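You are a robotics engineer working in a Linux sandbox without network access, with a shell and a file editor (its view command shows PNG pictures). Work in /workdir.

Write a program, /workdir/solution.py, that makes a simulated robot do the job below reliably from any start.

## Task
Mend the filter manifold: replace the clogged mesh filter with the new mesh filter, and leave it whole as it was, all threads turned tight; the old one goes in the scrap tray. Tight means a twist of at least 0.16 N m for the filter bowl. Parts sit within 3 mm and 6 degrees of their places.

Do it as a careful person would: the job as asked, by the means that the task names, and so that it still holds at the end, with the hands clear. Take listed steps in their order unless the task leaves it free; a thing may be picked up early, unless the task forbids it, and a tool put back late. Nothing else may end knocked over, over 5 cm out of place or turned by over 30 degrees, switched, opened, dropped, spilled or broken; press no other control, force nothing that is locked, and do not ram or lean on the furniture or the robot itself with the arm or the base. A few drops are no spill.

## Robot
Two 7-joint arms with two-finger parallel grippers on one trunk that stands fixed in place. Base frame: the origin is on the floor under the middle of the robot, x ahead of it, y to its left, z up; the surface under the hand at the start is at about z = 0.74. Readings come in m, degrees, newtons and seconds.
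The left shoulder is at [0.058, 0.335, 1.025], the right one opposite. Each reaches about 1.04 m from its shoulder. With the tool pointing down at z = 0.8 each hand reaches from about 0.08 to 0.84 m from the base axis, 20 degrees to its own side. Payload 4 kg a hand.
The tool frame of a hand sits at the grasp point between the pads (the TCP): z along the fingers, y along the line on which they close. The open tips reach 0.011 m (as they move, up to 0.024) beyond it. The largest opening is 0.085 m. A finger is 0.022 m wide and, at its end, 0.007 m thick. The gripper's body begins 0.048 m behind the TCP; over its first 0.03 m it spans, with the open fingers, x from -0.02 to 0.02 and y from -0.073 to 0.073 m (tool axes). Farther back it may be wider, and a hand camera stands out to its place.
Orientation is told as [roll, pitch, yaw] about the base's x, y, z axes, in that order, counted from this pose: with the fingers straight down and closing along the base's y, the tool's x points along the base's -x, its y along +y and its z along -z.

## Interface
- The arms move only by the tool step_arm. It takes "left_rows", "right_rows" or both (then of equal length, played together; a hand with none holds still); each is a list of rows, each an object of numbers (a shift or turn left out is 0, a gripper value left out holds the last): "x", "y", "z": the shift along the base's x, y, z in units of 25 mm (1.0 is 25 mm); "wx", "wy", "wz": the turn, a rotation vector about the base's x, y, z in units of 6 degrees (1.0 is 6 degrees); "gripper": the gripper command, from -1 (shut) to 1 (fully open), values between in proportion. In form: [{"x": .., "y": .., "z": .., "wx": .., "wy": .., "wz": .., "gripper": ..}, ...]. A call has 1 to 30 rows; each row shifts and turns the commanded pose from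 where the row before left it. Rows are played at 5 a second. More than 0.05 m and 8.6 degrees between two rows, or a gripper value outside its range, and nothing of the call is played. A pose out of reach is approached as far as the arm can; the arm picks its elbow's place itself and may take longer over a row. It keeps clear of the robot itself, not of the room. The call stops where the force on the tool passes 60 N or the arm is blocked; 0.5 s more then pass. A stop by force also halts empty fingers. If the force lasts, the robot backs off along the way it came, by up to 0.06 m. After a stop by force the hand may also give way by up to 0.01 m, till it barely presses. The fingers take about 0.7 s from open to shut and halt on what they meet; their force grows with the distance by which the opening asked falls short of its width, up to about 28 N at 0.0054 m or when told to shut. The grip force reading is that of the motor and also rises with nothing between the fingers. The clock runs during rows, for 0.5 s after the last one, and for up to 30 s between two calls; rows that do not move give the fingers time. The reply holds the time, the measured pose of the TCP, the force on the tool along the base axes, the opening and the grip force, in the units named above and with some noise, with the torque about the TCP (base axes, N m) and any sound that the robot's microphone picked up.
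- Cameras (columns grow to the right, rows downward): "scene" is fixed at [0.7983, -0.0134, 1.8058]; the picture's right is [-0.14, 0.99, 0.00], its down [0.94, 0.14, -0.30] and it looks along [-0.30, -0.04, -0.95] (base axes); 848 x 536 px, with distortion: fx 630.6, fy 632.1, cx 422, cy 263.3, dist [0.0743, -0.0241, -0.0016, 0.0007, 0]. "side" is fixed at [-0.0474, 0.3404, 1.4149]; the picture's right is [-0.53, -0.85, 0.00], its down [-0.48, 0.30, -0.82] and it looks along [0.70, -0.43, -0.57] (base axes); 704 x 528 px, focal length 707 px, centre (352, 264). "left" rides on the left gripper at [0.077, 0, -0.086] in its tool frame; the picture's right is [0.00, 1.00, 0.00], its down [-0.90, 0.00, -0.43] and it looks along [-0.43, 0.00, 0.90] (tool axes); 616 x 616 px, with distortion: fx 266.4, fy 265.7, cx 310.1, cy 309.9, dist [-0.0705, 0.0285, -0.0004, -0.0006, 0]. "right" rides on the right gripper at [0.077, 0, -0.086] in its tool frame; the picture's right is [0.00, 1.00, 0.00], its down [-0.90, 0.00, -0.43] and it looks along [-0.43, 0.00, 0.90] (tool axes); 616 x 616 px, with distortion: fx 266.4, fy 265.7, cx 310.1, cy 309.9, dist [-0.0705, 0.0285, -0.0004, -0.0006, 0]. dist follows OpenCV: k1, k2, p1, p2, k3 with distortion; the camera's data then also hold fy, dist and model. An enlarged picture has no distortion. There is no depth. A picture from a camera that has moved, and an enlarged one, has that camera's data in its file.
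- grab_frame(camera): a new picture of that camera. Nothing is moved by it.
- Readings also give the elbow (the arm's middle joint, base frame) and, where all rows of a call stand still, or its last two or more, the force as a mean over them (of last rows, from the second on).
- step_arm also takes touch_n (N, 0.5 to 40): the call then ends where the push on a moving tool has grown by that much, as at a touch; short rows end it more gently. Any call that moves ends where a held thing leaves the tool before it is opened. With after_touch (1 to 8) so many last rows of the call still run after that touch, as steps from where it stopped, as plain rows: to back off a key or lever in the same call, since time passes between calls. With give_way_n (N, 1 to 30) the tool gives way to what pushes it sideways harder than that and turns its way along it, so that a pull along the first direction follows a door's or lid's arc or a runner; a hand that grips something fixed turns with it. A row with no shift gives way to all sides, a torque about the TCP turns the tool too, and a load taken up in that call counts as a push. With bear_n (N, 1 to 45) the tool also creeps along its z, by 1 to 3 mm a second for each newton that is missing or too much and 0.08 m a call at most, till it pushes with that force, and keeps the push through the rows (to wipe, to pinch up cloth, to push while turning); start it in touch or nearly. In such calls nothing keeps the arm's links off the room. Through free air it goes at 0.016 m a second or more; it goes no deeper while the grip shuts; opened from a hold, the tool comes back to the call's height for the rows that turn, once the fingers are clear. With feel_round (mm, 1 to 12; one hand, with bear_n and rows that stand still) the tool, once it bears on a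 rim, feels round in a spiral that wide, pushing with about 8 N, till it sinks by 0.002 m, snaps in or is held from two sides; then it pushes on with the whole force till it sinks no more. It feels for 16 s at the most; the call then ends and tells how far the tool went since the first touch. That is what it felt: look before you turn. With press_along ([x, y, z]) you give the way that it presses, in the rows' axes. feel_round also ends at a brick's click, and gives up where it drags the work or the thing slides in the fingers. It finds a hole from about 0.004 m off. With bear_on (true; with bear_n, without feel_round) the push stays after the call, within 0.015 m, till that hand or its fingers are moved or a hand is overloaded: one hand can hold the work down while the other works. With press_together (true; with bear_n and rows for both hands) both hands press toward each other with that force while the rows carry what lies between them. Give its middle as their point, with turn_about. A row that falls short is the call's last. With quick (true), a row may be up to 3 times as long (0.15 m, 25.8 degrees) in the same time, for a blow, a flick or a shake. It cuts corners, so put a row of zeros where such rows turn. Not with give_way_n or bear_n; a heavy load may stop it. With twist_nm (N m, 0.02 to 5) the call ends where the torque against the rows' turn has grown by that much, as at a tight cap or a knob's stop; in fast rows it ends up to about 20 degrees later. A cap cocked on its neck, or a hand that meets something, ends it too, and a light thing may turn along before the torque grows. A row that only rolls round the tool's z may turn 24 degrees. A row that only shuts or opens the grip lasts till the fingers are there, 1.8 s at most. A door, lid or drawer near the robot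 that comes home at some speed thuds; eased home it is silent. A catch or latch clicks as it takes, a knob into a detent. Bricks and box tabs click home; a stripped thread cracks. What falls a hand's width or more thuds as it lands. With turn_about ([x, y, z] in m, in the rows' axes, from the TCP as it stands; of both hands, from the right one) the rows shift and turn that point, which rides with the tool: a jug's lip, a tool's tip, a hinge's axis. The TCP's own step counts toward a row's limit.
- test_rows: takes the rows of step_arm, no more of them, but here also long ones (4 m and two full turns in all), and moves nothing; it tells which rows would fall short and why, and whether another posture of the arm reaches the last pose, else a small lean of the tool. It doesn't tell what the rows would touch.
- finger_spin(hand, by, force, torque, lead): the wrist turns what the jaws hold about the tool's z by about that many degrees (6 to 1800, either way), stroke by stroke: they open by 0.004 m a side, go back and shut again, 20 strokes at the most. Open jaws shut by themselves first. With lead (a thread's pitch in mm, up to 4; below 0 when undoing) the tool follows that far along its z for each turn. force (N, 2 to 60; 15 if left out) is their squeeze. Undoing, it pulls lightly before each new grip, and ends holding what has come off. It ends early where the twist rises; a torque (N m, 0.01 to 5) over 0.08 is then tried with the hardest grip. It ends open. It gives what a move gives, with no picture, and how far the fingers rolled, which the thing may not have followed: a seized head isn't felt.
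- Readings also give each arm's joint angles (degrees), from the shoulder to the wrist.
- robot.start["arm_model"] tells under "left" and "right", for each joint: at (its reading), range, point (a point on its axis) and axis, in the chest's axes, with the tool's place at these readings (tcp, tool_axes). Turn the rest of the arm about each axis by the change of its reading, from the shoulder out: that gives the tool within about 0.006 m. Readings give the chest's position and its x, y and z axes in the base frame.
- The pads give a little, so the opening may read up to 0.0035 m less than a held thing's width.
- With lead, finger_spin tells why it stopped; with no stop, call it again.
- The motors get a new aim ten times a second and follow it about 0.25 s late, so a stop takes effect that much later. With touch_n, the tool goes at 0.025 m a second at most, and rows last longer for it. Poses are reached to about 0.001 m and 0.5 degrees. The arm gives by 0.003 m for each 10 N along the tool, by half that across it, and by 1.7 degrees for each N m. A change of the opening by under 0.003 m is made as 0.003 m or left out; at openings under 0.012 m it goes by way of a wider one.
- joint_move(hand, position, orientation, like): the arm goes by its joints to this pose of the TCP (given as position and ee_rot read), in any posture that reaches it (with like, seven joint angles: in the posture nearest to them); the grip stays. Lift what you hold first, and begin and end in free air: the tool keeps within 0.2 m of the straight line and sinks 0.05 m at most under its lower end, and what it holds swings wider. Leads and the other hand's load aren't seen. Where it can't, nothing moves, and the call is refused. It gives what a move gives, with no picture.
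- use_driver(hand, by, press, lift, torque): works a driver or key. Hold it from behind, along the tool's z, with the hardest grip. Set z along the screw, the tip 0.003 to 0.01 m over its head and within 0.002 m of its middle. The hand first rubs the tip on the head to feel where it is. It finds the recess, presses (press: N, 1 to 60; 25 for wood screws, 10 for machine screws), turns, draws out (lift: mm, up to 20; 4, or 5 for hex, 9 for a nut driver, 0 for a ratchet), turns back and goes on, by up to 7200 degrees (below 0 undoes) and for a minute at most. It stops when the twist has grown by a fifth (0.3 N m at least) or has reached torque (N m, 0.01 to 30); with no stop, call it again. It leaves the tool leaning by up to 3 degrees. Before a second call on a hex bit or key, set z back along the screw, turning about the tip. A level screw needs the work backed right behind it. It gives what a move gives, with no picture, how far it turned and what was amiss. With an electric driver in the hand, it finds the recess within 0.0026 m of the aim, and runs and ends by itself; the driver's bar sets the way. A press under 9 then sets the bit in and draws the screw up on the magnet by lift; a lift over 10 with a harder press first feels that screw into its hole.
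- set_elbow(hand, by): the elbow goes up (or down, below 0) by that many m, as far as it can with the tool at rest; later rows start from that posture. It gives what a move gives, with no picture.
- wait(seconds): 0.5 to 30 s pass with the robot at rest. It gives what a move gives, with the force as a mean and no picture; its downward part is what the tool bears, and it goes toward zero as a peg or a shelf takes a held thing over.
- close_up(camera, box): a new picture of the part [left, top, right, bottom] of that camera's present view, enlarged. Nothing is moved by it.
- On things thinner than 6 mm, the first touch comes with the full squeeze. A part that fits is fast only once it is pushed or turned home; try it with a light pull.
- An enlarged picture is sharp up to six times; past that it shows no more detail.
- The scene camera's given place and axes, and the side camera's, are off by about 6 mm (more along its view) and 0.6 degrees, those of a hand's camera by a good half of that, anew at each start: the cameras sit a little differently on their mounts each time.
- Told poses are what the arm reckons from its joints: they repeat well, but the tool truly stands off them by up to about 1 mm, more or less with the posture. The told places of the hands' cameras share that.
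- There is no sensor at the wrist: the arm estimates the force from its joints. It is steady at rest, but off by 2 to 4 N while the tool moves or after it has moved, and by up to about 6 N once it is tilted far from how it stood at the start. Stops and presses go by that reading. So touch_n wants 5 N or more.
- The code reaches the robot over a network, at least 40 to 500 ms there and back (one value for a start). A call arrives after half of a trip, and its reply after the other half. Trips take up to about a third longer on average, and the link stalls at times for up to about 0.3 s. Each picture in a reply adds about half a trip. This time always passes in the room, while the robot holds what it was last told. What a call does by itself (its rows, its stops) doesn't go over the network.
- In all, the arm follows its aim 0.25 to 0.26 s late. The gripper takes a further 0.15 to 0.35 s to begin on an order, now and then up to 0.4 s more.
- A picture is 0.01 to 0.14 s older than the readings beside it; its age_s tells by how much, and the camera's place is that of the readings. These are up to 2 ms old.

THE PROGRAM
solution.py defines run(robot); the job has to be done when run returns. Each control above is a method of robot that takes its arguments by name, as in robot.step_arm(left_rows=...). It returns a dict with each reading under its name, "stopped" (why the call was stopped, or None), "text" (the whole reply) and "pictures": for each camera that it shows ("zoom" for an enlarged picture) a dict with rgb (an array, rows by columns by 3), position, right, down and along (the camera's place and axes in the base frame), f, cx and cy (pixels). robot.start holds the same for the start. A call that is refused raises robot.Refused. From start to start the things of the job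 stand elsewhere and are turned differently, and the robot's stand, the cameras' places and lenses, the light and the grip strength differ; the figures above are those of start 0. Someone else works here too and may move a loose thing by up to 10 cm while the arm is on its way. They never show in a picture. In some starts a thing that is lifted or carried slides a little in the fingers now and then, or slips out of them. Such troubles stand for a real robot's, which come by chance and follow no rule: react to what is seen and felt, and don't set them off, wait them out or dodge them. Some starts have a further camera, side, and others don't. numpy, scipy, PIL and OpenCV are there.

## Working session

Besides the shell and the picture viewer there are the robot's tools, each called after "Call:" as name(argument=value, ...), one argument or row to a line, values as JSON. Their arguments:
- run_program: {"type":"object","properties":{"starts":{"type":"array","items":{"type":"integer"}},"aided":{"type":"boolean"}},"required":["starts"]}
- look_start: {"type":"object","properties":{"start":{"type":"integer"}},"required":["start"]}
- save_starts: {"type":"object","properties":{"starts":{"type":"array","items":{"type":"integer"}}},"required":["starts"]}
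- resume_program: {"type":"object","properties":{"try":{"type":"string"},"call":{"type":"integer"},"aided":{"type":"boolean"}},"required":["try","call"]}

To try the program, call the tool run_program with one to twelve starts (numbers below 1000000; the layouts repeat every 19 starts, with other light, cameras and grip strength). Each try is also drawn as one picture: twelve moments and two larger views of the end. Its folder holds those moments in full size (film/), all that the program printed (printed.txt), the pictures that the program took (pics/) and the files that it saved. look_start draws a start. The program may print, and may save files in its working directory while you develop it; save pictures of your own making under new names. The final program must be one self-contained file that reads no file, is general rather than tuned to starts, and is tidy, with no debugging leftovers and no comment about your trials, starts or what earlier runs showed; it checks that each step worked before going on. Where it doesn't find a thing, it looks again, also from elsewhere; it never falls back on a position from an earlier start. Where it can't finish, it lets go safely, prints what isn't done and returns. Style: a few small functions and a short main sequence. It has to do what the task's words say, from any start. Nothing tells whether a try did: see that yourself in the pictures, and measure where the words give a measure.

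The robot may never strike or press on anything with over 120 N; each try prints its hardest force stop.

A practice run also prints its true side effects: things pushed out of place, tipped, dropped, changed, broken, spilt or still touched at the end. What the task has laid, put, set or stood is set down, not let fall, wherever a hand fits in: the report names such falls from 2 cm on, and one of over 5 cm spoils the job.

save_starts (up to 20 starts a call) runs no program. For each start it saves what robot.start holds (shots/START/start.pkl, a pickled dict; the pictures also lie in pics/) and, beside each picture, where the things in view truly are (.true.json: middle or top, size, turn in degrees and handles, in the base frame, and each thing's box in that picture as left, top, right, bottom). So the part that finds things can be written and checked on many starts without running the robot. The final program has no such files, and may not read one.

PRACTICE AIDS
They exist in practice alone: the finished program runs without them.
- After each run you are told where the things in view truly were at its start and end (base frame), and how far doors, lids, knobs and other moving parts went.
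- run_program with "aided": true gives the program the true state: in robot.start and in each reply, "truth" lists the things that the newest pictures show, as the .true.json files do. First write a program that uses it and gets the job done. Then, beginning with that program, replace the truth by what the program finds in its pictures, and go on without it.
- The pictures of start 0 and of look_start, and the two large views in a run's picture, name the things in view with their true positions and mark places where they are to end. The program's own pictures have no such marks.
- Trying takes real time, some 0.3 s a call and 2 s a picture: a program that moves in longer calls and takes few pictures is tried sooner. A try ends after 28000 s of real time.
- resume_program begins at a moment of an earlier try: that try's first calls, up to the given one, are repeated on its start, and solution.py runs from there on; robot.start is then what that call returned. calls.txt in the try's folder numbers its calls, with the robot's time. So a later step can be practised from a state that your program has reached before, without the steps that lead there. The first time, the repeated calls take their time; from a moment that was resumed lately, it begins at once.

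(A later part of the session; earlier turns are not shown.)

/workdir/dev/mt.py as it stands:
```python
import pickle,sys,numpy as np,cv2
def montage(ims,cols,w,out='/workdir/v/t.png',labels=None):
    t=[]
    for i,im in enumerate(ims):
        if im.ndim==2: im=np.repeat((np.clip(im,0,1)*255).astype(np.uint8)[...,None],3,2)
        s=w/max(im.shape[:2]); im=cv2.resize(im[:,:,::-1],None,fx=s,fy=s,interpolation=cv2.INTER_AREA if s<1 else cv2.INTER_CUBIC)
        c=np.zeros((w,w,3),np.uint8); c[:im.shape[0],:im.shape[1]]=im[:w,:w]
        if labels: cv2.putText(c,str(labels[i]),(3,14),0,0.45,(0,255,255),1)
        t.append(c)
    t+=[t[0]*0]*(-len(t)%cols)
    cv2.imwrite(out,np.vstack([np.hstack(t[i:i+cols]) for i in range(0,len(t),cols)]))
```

```bash
cd /workdir && ls && ls dev && cat dev/vis.py
```

```text
dev
pics
runs
shots
solution.py
src
start0
v
W.pkl
Z.pkl
base.py
e1.py
e2.py
e3.py
e4.py
e5.py
ev1.py
ev2.py
ev3.py
ev4.py
ev5.py
m.py
mounts.pkl
mt.py
p1.py
prep.py
sh.sh
slips.py
vis.py
from dataclasses import dataclass
from itertools import combinations, product
from functools import cached_property
import cv2
import numpy as np
from scipy.optimize import least_squares
from scipy.spatial import cKDTree
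from scipy.spatial.transform import Rotation

BENCH = 0.74
UP = np.array([0.0, 0.0, 1.0])

def unit(v): return v / np.linalg.norm(v)
def ramp(x, low, high): return np.clip((x - low) / (high - low), 0, 1)
def blur(image, sigma): return cv2.GaussianBlur(image, (0, 0), sigma)

def blue(rgb, pixel, free):
    r, g, b = cv2.split(blur(rgb, 1))
    return ramp((b - r) / (b + r + 0.15), 0.06, 0.16)

def black(rgb, pixel, free):
    rgb = blur(rgb, 1)
    r, g, b = cv2.split(rgb)
    light = rgb.max(2)
    around = cv2.dilate(light, np.ones((3, 3)), iterations=max(2, round(0.002 / pixel)))
    dark = ramp(light, 0.48, 0.36)
    edge = ramp(light / (around + 0.01), 0.8, 0.6) * ramp(light, 0.7, 0.6)
    grey = ramp(g - (r + b) / 2, 0.07, 0.04) * ramp(light, 0.95, 0.8)
    return np.maximum.reduce([dark, edge, grey]) * ramp(np.abs(r - b), 0.22, 0.16)

def disc(size):
    return cv2.getStructuringElement(cv2.MORPH_ELLIPSE, (int(size) | 1,) * 2)

def coiled(rgb, pixel, free):
    light = np.log(blur(rgb[..., [0, 2]].mean(2), 0.00022 / pixel) + 0.15)
    wires = free * ramp(cv2.morphologyEx(light, cv2.MORPH_TOPHAT, disc(0.0032 / pixel)), 0.08, 0.16)
    coil = cv2.morphologyEx(cv2.morphologyEx(wires, cv2.MORPH_CLOSE, disc(0.005 / pixel)), cv2.MORPH_OPEN, disc(0.0015 / pixel))
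    return cv2.dilate(coil, disc(0.001 / pixel))

@dataclass(eq=False)
class Part:
    name: str
    cue: object
    profile: tuple
    bore: float = 0
    @property
    def half(self): return self.profile[-1][0]
    @property
    def radius(self): return max(r for _, r, _ in self.profile)

FILTER = ((-0.038, 0.013, 1), (-0.0305, 0.013, 0), (0.0305, 0.013, 1), (0.038, 0.013, 0))
NEW = Part('new mesh filter', blue, FILTER, 0.0085)
OLD = Part('clogged mesh filter', blue, FILTER, 0.0085)
SPRING = Part('filter spring', coiled, ((-0.010, 0.011, 1), (0.010, 0.011, 0)), 0.008)
BOWL = Part('filter bowl', black, ((-0.053, 0.0245, 1), (-0.036, 0.0245, 1), (-0.033, 0.022, 1), (0.050, 0.0225, 1), (0.053, 0.020, 0)))

def gripper_boxes(gap):
    pad, tip = gap / 2, 0.011 + 0.013 * np.sqrt(max(0, 1 - (gap / 0.0855) ** 2))
    finger = [(-0.011, 0.011, pad, pad + 0.007, tip - 0.038, tip),
              (-0.011, 0.011, pad, pad + 0.014, tip - 0.045, tip - 0.007),
              (-0.02, 0.02, pad, pad + 0.027, -0.09, tip - 0.040),
              (-0.02, 0.02, 0, min(0.073, pad + 0.05), -0.12, -0.048)]
    mirrored = [(a, b, -d, -c, e, f) for a, b, c, d, e, f in finger]
    return np.reshape(finger + mirrored + [(-0.046, 0.046, -0.046, 0.046, -0.36, -0.09), (0, 0.105, -0.02, 0.02, -0.125, -0.07)], (-1, 3, 2))

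class View:
    def __init__(self, picture, mount=np.zeros(6), bench=1):
        told = np.column_stack([picture['right'], picture['down'], picture['along']])
        self.origin = picture['position'] + told @ mount[:3]
        self.axes = told @ Rotation.from_rotvec(mount[3:]).as_matrix()
        self.f, self.middle = picture['f'], np.array([picture['cx'], picture['cy']])
        self.picture = picture; self.bench=bench
    @cached_property
    def rgb(self): return (self.picture['rgb'] / self.bench * [0.85, 1, 0.8]).astype(np.float32)
    def project(self, points):
        q = (points - self.origin) @ self.axes
        return q[..., :2] / np.maximum(q[..., 2:], 0.005) * self.f + self.middle
    def on_level(self, pixels, z):
        rays = np.insert((pixels - self.middle) / self.f, 2, 1, axis=-1) @ self.axes.T
        return self.origin + rays * (z - self.origin[2]) / np.minimum(rays[..., 2:], -0.01)
    def pixel_size(self, point):
        return max((point - self.origin) @ self.axes[:, 2], 0.05) / self.f

def fill(canvas, pixels, value):
    cv2.fillConvexPoly(canvas, cv2.convexHull(np.round(pixels.reshape(-1,2) * 16).astype(np.int32)), value, shift=4)

def across(axis):
    u = unit(np.cross(axis, [0.6, 0.48, 0.64]))
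    return u, np.cross(axis, u)
ANG=np.linspace(0, 2 * np.pi, 32, endpoint=False)[:,None]
def rims(part, centre, axis):
    u, v = across(axis)
    circle = np.cos(ANG) * u + np.sin(ANG) * v
    return np.array([centre + h * axis + r * circle for h, r, _ in part.profile])

def draw(part, centre, axis, view, corner, shape):
    canvas = np.zeros(shape, np.float32)
    rings = rims(part, centre, axis)
    pixels = view.project(rings) - corner
    eye = (view.origin - centre) @ axis
    heights = [h for h, _, _ in part.profile]
    for i in sorted(range(len(heights) - 1), key=lambda i: -abs(heights[i] + heights[i + 1] - 2 * eye)):
        fill(canvas, pixels[i:i + 2], part.profile[i][2])
    if part.bore and abs(eye) > part.half:
        ends = rings[-2:] if eye > 0 else rings[:2]
        middles = ends.mean(1, keepdims=True)
        bore = middles + (ends - middles) * part.bore / np.linalg.norm(ends - middles,axis=2,keepdims=True)
        area, hole = cv2.intersectConvexConvex(*(view.project(bore) - corner).astype(np.float32))
        if area > 1:
            fill(canvas, hole, 0)
    return canvas

def gripper_mask(view,pos,R,gap,grow=0.0012):
    m=np.ones(view.picture['rgb'].shape[:2],np.float32)
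    for box in gripper_boxes(gap)[:8]:
        b=box+[-grow,grow]; b[2,0]=max(b[2,0],-0.085)
        fill(m,view.project(pos+np.array(list(product(*b)))@R.T),0)
    return m
def tool_axes(rot): return Rotation.from_euler('xyz',rot,degrees=True).as_matrix()@np.diag([-1.,1,-1])

def spots(view):
    rgb=view.rgb
    ground=cv2.medianBlur((ramp(rgb,0,2)*255).astype(np.uint8),31).astype(np.float32)/127.5+0.01
    gain=(rgb/ground).min(2)
    green=(ground[...,1]>1.08*ground[...,[0,2]].max(2))&(blur(gain,1)>0.8)
    clear=cv2.erode(green.astype(np.uint8),np.ones((15,15)))
    _,_,stats,middles=cv2.connectedComponentsWithStats((blur(gain,0.8)>1.13).astype(np.uint8))
    return np.array([m for m,s in zip(middles[1:],stats[1:]) if 6<s[4]<300 and clear[int(m[1]),int(m[0])]]).reshape(-1,2)

def calibrate(pictures,bench,verbose=False):
    marks=[spots(View(p,bench=bench)) for p in pictures]
    def on_bench(mount): return [View(p,mount).on_level(m,BENCH)[:,:2] for p,m in zip(pictures,marks)]
    def misfit(mount):
        w=on_bench(mount)
        return np.concatenate([(w[i][a]-w[j][b]).ravel() for i,j,a,b in pairs]+[0.04*mount])
    mount=np.zeros(6)
    for reach in (0.025,0.012,0.005,0.002):
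        w=on_bench(mount); pairs=[]
        for i,j in combinations(range(len(w)),2):
            d,b=cKDTree(w[j]).query(w[i]); a=np.flatnonzero(d<reach)
            pairs.append((i,j,a,b[a]))
        mount=least_squares(misfit,mount,loss='cauchy',f_scale=reach/5,x_scale=0.003).x
    r=np.abs(misfit(mount))
    if verbose: print([len(m) for m in marks],len(r)//2,'med %.2f'%(np.median(r)*1e3),np.round(mount[:3]*1e3,2),np.round(np.degrees(mount[3:]),2))
    return mount

class Sight:
    """cue map of one part in one view"""
    def __init__(self, part, view, point):
        self.part, self.view, self.pixel = part, view, view.pixel_size(point)
        self.cue = part.cue(view.rgb, view.pixel_size(point), view.free).astype(np.float32)

    def window(self, centre, axis, margin):
        pixel = self.view.pixel_size(centre)
        step = max(1, round(0.0008 / pixel))
        outline = self.view.project(rims(self.part, centre, axis)).reshape(-1, 2)
        corner = np.floor(outline.min(0) - margin / pixel)
        size = np.minimum(np.ceil((outline.max(0) + margin / pixel - corner) / step), 400).astype(int)
        shift = np.c_[np.eye(2), -corner]
        shrink = lambda im: cv2.resize(im, tuple(size), interpolation=cv2.INTER_AREA)
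        cue, free = (shrink(cv2.warpAffine(im, shift, tuple(size * step), flags=cv2.INTER_NEAREST)) for im in (self.cue, self.view.free))
        model = lambda c, a: shrink(draw(self.part, c, a, self.view, corner, tuple(size[::-1] * step)))
        return cue, free, model, pixel * step

    def score(self, centre, axis):
        cue, free, model, pixel = self.window(centre, axis, 0.006)
        drawn = model(centre, axis)
        near = cv2.dilate(drawn, np.ones((3, 3)), iterations=max(1,round(0.004 / pixel))) > 0
        union = (np.maximum(cue, drawn) * free * near).sum()
        return (np.minimum(cue, drawn) * free).sum() / max(union, 0.5 * drawn.sum(), 1)

    def fit(self, centre, axis, moves, blurs=(0.004, 0.002, 0.001)):
        def pose(q):
            twist = q @ moves
            return centre + twist[:3], Rotation.from_rotvec(twist[3:]).apply(axis)
        q = np.zeros(len(moves))
        nudges = np.diag(0.0006 / np.linalg.norm(moves * np.repeat([1, self.part.half + 0.01], 3), axis=1))
        for soft in blurs:
            cue, free, model, pixel = self.window(*pose(q), 0.006 + 3 * soft)
            gain = pixel * np.sqrt(soft) * GAIN
            misfit = lambda q: gain * blur((model(*pose(q)) - cue) * free, soft / pixel).ravel()
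            for _ in range(5):
                slope = np.array([(misfit(q + n) - misfit(q - n)) / (2 * n.max()) for n in nudges])
                step = np.linalg.solve(slope @ slope.T + np.eye(len(q)), slope @ misfit(q) + q)
                size = np.abs(step / nudges.diagonal()).max() * 0.0006
                q = q - step * min(1, 1.5 * soft / (size + 1e-9))
                if size < soft / 15: break
        return (*pose(q), self.score(*pose(q)))

    def wall(self, centre, axis):
        toward = self.view.origin - centre
        u = unit(toward - (toward @ axis) * axis)
        turn = np.linspace(-0.8, 0.8, 48)[:, None]
        points = centre + np.linspace(-0.9, 0.9, 48)[:, None, None] * self.part.half * axis + min(r for _,r,_ in self.part.profile[:-1]) * (np.cos(turn) * u + np.sin(turn) * np.cross(axis, u))
        return cv2.remap(blur(self.view.rgb,1), self.view.project(points).astype(np.float32), None, cv2.INTER_LINEAR)

    def guesses(self):
        part=self.part
        small=cv2.resize(self.cue*self.view.free,None,fx=.25,fy=.25,interpolation=cv2.INTER_AREA)
        heat=blur(small,part.radius/self.pixel/4)
        rows,cols=np.nonzero((heat==cv2.dilate(heat,np.ones((7,7))))&(heat>0.1))
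        reach=0.034 if part.cue is blue else 0
        for i in np.argsort(-heat[rows,cols])[:8]:
            px=4*np.array([cols[i],rows[i]])+1.5
            for h in (0,part.half):
                yield self.view.on_level(px,BENCH+part.half+h)-h*UP,UP
            for t in np.radians(np.arange(0,360,15)):
                axis=np.array([np.cos(t),np.sin(t),0])
                yield self.view.on_level(px,BENCH+part.radius)-reach*axis,axis
GAIN=20000
def twists(shifts, turns):
    return np.array([np.r_[s, 0, 0, 0] for s in shifts] + [np.r_[0, 0, 0, np.radians(t)] for t in turns])
```

```bash
cd /workdir && cat dev/base.py && cat dev/e3.py && cat dev/ev4.py && cat dev/ev1.py
```

```text
import numpy as np, cv2
from scipy.spatial.transform import Rotation as Rot
R0=np.diag([-1.,1,-1])
class Arm:
    def __init__(s,robot,side):
        s.r=robot; s.side=side; s.last=robot.start
    def take(s,r):
        s.last=r; return r
    @property
    def pos(s): return np.array(s.last[s.side+'_position'])
    @property
    def rot(s): return Rot.from_euler('xyz',s.last[s.side+'_ee_rot'],degrees=True)
    def show(s,tag=''):
        r=s.last;h=s.side
        print(tag,h,'t',r['clock'],'p',r[h+'_position'],'r',r[h+'_ee_rot'],'F',r[h+'_contact_force'],'T',r[h+'_torque'],'gap',r[h+'_finger_gap'],r[h+'_finger_force'],'j',r[h+'_joint angles'],'stop',r['stopped'],'pics',list(r.get('pictures',{})))
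    def rows(s,rows,**k):
        return s.take(s.r.step_arm(**{s.side+'_rows':rows},**k))
    def shift(s,d,w=(0,0,0),step=0.03,turn=8,grip=None,**k):
        d=np.array(d,float);w=np.array(w,float)
        n=int(max(1,np.ceil(np.linalg.norm(d)/step),np.ceil(np.linalg.norm(w)/turn)))
        row=dict(zip(('x','y','z','wx','wy','wz'),map(float,np.r_[d/n/.025,w/n/6])))
        if grip is not None: row['gripper']=grip
        while n>0:
            r=s.rows([row]*min(n,30),**k); n-=30
            if r['stopped']: break
        return r
    def go(s,p,yaw=None,rot=None,**k):
        w=(0,0,0)
        if yaw is not None: rot=(0,0,yaw)
        if rot is not None: w=(Rot.from_euler('xyz',rot,degrees=True)*s.rot.inv()).as_rotvec(degrees=True)
        return s.shift(np.array(p)-s.pos,w,**k)
    def grip(s,g):
        return s.rows([{'gripper':g}])
def thing(r,name,key='centre'):
    for t in r['truth']:
        if t['name']==name and key in t: return t
def extra(r):
    ks=[k for k in r if k not in('text','pictures','truth')]
    return '\n'.join(l for l in r['text'].split('\n') if not any(l.startswith(k+':') for k in ks))
_log=open('log.txt','w')
def log(*a): print(*a,file=_log,flush=True)
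def brief(R,tag):
    r=R.last
    log(tag,'t',r['clock'],'p',r['right_position'],'r',r['right_ee_rot'],'F',r['right_contact_force'],'T',r['right_torque'][2],'gap',r['right_finger_gap'],r['right_finger_force'],'j7',r['right_joint angles'][6],'|',(r['stopped'] or '')[:200],{k:v for k,v in r.items() if not k.startswith(('left','right','chest','text','pictures','truth','clock','stopped'))} or '')
def truth(robot,*names,cam='right'):
    r=robot.grab_frame(camera=cam)
    out=[thing(r,n) for n in names]
    for n,t in zip(names,out): log('     ',n,t and (t['centre'],t['yaw'],t['tilt']))
    return out[0]
import json
S=np.array([0.06,-0.335,1.025])
def az(p): return np.degrees(np.arctan2(p[1]-S[1],p[0]-S[0]))
def tilt_for(ps,yaw=None):
    for t in range(0,45,3):
        ok=True
        for p in ps:
            y=np.radians(az(p)-25 if yaw is None else yaw); a=np.radians(t)
            z=np.array([np.sin(a)*np.cos(y),np.sin(a)*np.sin(y),-np.cos(a)])
            if np.linalg.norm(np.array(p)-0.3095*z-S)>0.722: ok=False
        if ok: return t
def G(w): return 2*w/0.085-1
SH=[]
def shot(robot,R,tag,p=None,half=70):
    r=robot.grab_frame(camera='right'); pic=r['pictures']['right']
    rec=dict(tag=tag,truth=r['truth'],pos=R.pos.tolist(),rot=R.last['right_ee_rot'],gap=R.last['right_finger_gap'],pic=pic)
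    log('     ',tag,[(t['name'][:10],t['centre'],t['tilt']) for t in r['truth'] if 'filter' in t['name']])
    if p is not None:
        v=np.array(p)-pic['position']; z=v@pic['along']
        u=pic['cx']+pic['f']*(v@pic['right'])/z; w=pic['cy']+pic['f']*(v@pic['down'])/z
        u=np.clip(u,half,616-half);w=np.clip(w,half,616-half)
        rec['zoom']=robot.close_up(camera='right',box=[int(u-half),int(w-half),int(u+half),int(w+half)])['pictures']['zoom']
    SH.append(rec); return r
def where(robot,R,name,tag,p=None,half=70):
    t=thing(shot(robot,R,tag,p,half),name)
    if t is None: t=thing(robot.grab_frame(camera='scene'),name)
    return np.array(t['centre']),t['tilt']
def goto(R,p,yaw,tilt,**k):
    R.go(p,rot=(0,-tilt,yaw),**k)
    if np.linalg.norm(R.pos-p)>0.0015 and not R.last['stopped']: R.go(p,rot=(0,-tilt,yaw))
def pick(robot,R,name,p,dz,yaw,tilt,w,up):
    for i in range(3):
        goto(R,np.r_[p[:2],p[2]+dz+up],yaw,tilt,step=.04,grip=G(w+0.03))
        q,tl=where(robot,R,name,'over '+name,p)
        moved=np.linalg.norm(q-p)>0.004; p=q
        if tl>20: raise RuntimeError('fallen '+name)
        if not moved: break
        log('MOVED',name,q)
    goto(R,p+[0,0,dz],yaw,tilt,step=.015); brief(R,'at '+name)
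    shot(robot,R,'around '+name,p,100)
    R.grip(-1); brief(R,'grip')
    shot(robot,R,'gripped '+name,p,100)
    return p
def job(robot):
    R=Arm(robot,'right'); L=Arm(robot,'left')
    b=np.array(thing(robot.start,'filter bowl')['centre']); tray=np.array(thing(robot.start,'scrap tray','top')['top'])
    L.go([0.36,0.48,1.12],50,step=.045)
    goto(R,np.array([0.45,-0.1,1.1]),0,10,step=.045)
    n,_=where(robot,R,'new mesh filter','survey')
    R.go([b[0]-.03,b[1],0.99],0,step=.045); shot(robot,R,'cal',b+[0,0,.05],50)
    R.shift([0,0,0],[0,0,-90],turn=23.9); shot(robot,R,'cal',b+[0,0,.05],50)
    R.shift([0.03,0,-0.05])
    R.shift([0,0,0],[0,0,-90],turn=23.9); shot(robot,R,'cal',b+[0,0,.05],70)
    R.shift([0,0,0],[0,0,-110],turn=23.9); shot(robot,R,'cal',b+[0,0,.05],70)
    R.shift(np.r_[b[:2],0.864]-R.pos,step=0.02,grip=0.5); brief(R,'down')
    shot(robot,R,'around bowl')
    roll=lambda a:[{'wz':a/13/6}]*13
    for i in range(7):
        R.rows([{'gripper':-1}]+roll(300)); brief(R,'undo')
        if i>=4:
            z=R.pos[2]; R.shift([0,0,0.012],step=.003,touch_n=12); brief(R,'pull')
            shot(robot,R,'pull')
            if not R.last['stopped']: break
            R.shift([0,0,z-R.pos[2]])
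        R.rows([{'gripper':.5},{'z':0.0017/.025}]+roll(-300))
    R.shift([0,0,0.972-R.pos[2]],step=.008); brief(R,'lifted')
    shot(robot,R,'bowl lifted')
    c=[b[:2]+0.17*np.array([np.cos(a),np.sin(a)]) for a in np.radians(np.arange(150,281,10))]
    c=[x for x in c if np.linalg.norm(x-n[:2])>0.13 and np.linalg.norm(x-tray[:2])>0.17]
    pb=c[0]; ps=c[-1]
    R.go(np.r_[pb,0.972],az(pb)-25,step=.03); brief(R,'carried')
    q,_=where(robot,R,'filter bowl','bowl carried')
    R.shift([0,0,0.803-q[2]],step=.02); R.shift([0,0,-0.02],step=.002,touch_n=6); brief(R,'set')
    R.grip(.6); R.shift([0,0,0.10]); shot(robot,R,'bowl set')
    # spring
    R.shift([0,0,0.95-R.pos[2]])
    y=az(b)-25
    pick(robot,R,'filter spring',np.r_[b[:2],0.874],0.0165,y,0,0.022,0.05)
    R.shift([0,0,0.04],step=.008); brief(R,'up')
    R.go(np.r_[ps,0.93],az(ps)-25,step=.03)
    q,_=where(robot,R,'filter spring','spring carried',R.pos,100)
    R.shift([0,0,0.76-q[2]],step=.02); R.shift([0,0,-0.02],step=.002,touch_n=6); brief(R,'set')
    R.grip(G(.045)); R.shift([0,0,0.06]); shot(robot,R,'spring set',np.r_[ps,.75])
    R.shift([0,0,0.93-R.pos[2]])
    # old
    t=tilt_for([np.r_[b[:2],.965],np.r_[tray[:2],.87]]); log('tilt',t)
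    pick(robot,R,'clogged mesh filter',np.r_[b[:2],0.826],0.032,y,t,0.026,0.06)
    for i in range(3):
        R.shift([0,0,0.004],step=.002); brief(R,'up')
    R.shift([0,0,0.965-R.pos[2]],step=.008); brief(R,'up')
    shot(robot,R,'old lifted',np.r_[b[:2],.9],100)
    m=(b[:2]+tray[:2])/2-[0.04,0]
    goto(R,np.r_[m,.94],y,t,step=.03); goto(R,np.r_[tray[:2],.87],az(tray)-25,t,step=.03); brief(R,'over tray')
    q,_=where(robot,R,'clogged mesh filter','old carried')
    R.shift([0,0,0.791-q[2]],step=.02); R.shift([0,0,-0.02],step=.002,touch_n=6); brief(R,'set')
    R.grip(G(.05)); R.shift([0,0,0.06]); shot(robot,R,'old set')
    goto(R,np.r_[m,.94],y,t,step=.03)
    goto(R,np.r_[b[:2],.93],y,t,step=.03); shot(robot,R,'stem',np.r_[b[:2],.84],80)
    # new
    n,_=where(robot,R,'new mesh filter','look')
    t=tilt_for([np.r_[b[:2],.965],np.r_[n[:2],.9]]); log('tilt',t)
    goto(R,np.r_[n[:2],.92],az(n)-25,t,step=.03)
    n=pick(robot,R,'new mesh filter',n,0.032,az(n)-25,t,0.026,0.07)
    R.shift([0,0,0.09],step=.015)
    goto(R,np.r_[(n[:2]+b[:2])/2,.965],y,t,step=.03)
    goto(R,np.r_[b[:2],.965],y,t,step=.03)
    q,tl=where(robot,R,'new mesh filter','new over stem',np.r_[b[:2],.92],110)
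    R.shift(np.r_[b[:2]-q[:2],0]); 
    R.shift([0,0,0.820-q[2]],step=.004,touch_n=10); brief(R,'insert')
    shot(robot,R,'inserted')
    R.grip(G(.05)); R.shift([0,0,0.06]); shot(robot,R,'new set',np.r_[b[:2],.85])
    # spring back
    q,_=where(robot,R,'filter spring','look')
    R.go(np.r_[q[:2],0.92],az(ps)-25,step=.03)
    pick(robot,R,'filter spring',q,0.0165,az(ps)-25,0,0.022,0.06)
    R.shift([0,0,0.92-R.pos[2]],step=.02)
    goto(R,np.r_[b[:2],.92],y,0,step=.03)
    q,tl=where(robot,R,'filter spring','spring over stem',np.r_[b[:2],.895],100)
    R.shift(np.r_[b[:2]-q[:2],0]); 
    R.shift([0,0,0.871-q[2]],step=.002,touch_n=6); brief(R,'insert')
    R.grip(G(.05)); R.shift([0,0,0.05]); shot(robot,R,'spring back',np.r_[b[:2],.87])
    # bowl
    q,_=where(robot,R,'filter bowl','look')
    pick(robot,R,'filter bowl',q,0.023,az(pb)-25,0,0.04,0.09)
    R.shift([0,0,0.972-R.pos[2]],step=.02)
    goto(R,np.r_[b[:2],.972],az(b)-20,0,step=.03)
    q,tl=where(robot,R,'filter bowl','bowl over stem')
    R.shift(np.r_[b[:2]-q[:2],0]); 
    R.shift([0,0,0.845-q[2]],step=.004,touch_n=8); brief(R,'insert')
    shot(robot,R,'bowl on')
    for i in range(7):
        R.rows([{'gripper':-1}]+roll(-290)); brief(R,'do')
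        truth(robot,'filter bowl')
        R.rows([{'gripper':.5},{'z':-0.0016/.025*(i<5)}]+(roll(290) if i<6 else []))
    R.shift([0,0,0.08]); shot(robot,R,'end')
def run(robot):
    import pickle,traceback
    try: job(robot)
    except Exception: log(traceback.format_exc()); print('failed')
    pickle.dump(SH,open('shots.pkl','wb'))
import sys; sys.path.insert(0,'dev')
from ev1 import *
def feats(part,w):
    l=np.log(w.mean(2)+.1)
    if part is SPRING:
        a=np.abs(np.diff(l[:,8:-8].mean(1))).mean(); b=np.abs(np.diff(l.mean(0))).mean(); return np.round([a,b,np.abs(np.diff(l,axis=0)).mean()/np.abs(np.diff(l,axis=1)).mean()],3)
    if part is BOWL:
        f=lambda x:np.abs(np.diff(x.mean(0),2)).mean(); return np.round([f(l[-15:-2]),f(l[2:15])],3)
    return np.round(np.r_[np.median(w[8:-8].reshape(-1,3),0),blur(l,1.5)[8:-8].std()],2)
def detect(s):
    G=list(s.guesses()); sc=[s.score(c,a) for c,a in G]
    out=[]
    for i in np.argsort(sc)[::-1][:4]:
        c,a=G[i]
        mv=twists(np.diag([.03,.03,.0005]),[UP*15] if a[2]<.5 else [])
        out.append(s.fit(c,a,mv))
    return max(out,key=lambda o:o[2]) if out else None
if __name__=='__main__':
    part={'bowl':BOWL,'new':NEW,'old':OLD,'spring':SPRING}[sys.argv[1]]
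    ims=[];lab=[]
    for z in Z:
        if z['tag'] not in ['near '+part.name,'search '+part.name]+sys.argv[2:]: continue
        tp=tpose(z,part)
        if tp is None: continue
        v=mkview(z); c=tp[0]; u=v.project(c)
        if u.min()<0 or u.max()>616 or (c[2]>.8): continue
        s=Sight(part,v,c); t=time.time(); o=detect(s)
        if o is None: print(z['run'],'none'); continue
        c2,a2,sc=o; y=np.degrees(np.arctan2(a2[1],a2[0]))
        print(z['run'][4:],z['tag'][:4],np.round((c2-c)*1e3).astype(int),'tilt %d/%d'%(np.degrees(np.arccos(min(1,a2[2]))),tp[1]),'dyaw %d'%((y-tp[2])%360),'sc %.2f t %.1f'%(sc,time.time()-t),feats(part,s.wall(c2,a2)))
        if len(ims)<24: ims+=[overlay(s,c2,a2),s.cue]; lab+=[z['run'],'']
    montage(ims,8,220,labels=lab)
import pickle,sys,time,numpy as np,cv2
sys.path.insert(0,'dev')
from vis import *
from mt import montage
Z=[z for z in pickle.load(open('dev/Z.pkl','rb')) if z['run'] not in('008_start11','008_start4')]
def mkview(z):
    p=dict(z['zoom']); p['rgb']=cv2.imdecode(p['rgb'],1)
    v=View(p,z['mount'],z['tab']); v.R=tool_axes(z['rot']); v.free=gripper_mask(v,z['pos'],v.R,z['gap']); return v
def tpose(z,part):
    t=z['truth'].get(part.name)
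    if t is None: return None
    return np.array(t['centre']),t['tilt'],t['yaw']
def overlay(s,c,a):
    im=s.view.picture['rgb'].copy()
    d=draw(s.part,c,a,s.view,np.zeros(2),im.shape[:2])
    im[cv2.morphologyEx(d,cv2.MORPH_GRADIENT,np.ones((2,2)))>0.1]=(255,0,0)
    im[cv2.morphologyEx(s.view.free,cv2.MORPH_GRADIENT,np.ones((2,2)))>0.1]=(255,255,0)
    return im
if __name__=='__main__':
    part={'bowl':BOWL,'new':NEW,'old':OLD,'spring':SPRING}[sys.argv[1]]; tags=sys.argv[2].split(',')
    ims=[];lab=[]
    rng=np.random.default_rng(0)
    for z in Z:
        if z['tag'] not in tags: continue
        tp=tpose(z,part)
        if tp is None or tp[1]>20: continue
        v=mkview(z); c=tp[0]; s=Sight(part,v,c); t=time.time()
        hand=len(sys.argv)>3
        if hand: mv=twists([v.R[:,0]*.003,v.R[:,1]*.001,v.R[:,2]*.006],[v.R[:,1]*5]); c0=c
        else: mv=twists(np.diag([.02,.02,.0002]),[]); c0=c+np.r_[rng.normal(size=2)*.003,0]
        c2,a2,sc=s.fit(c0,UP,mv)
        e=(c2-c)@v.R*1e3
        print(z['run'],z['tag'][:14],'err tool',np.round(e,1),'tilt %.1f/%d'%(np.degrees(np.arccos(min(1,a2[2]))),tp[1]),'sc %.2f t %.2f'%(sc,time.time()-t))
        if len(ims)<24: ims+=[overlay(s,c2,a2),s.cue]; lab+=[z['run'],'']
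    montage(ims,6,300,labels=lab)
```

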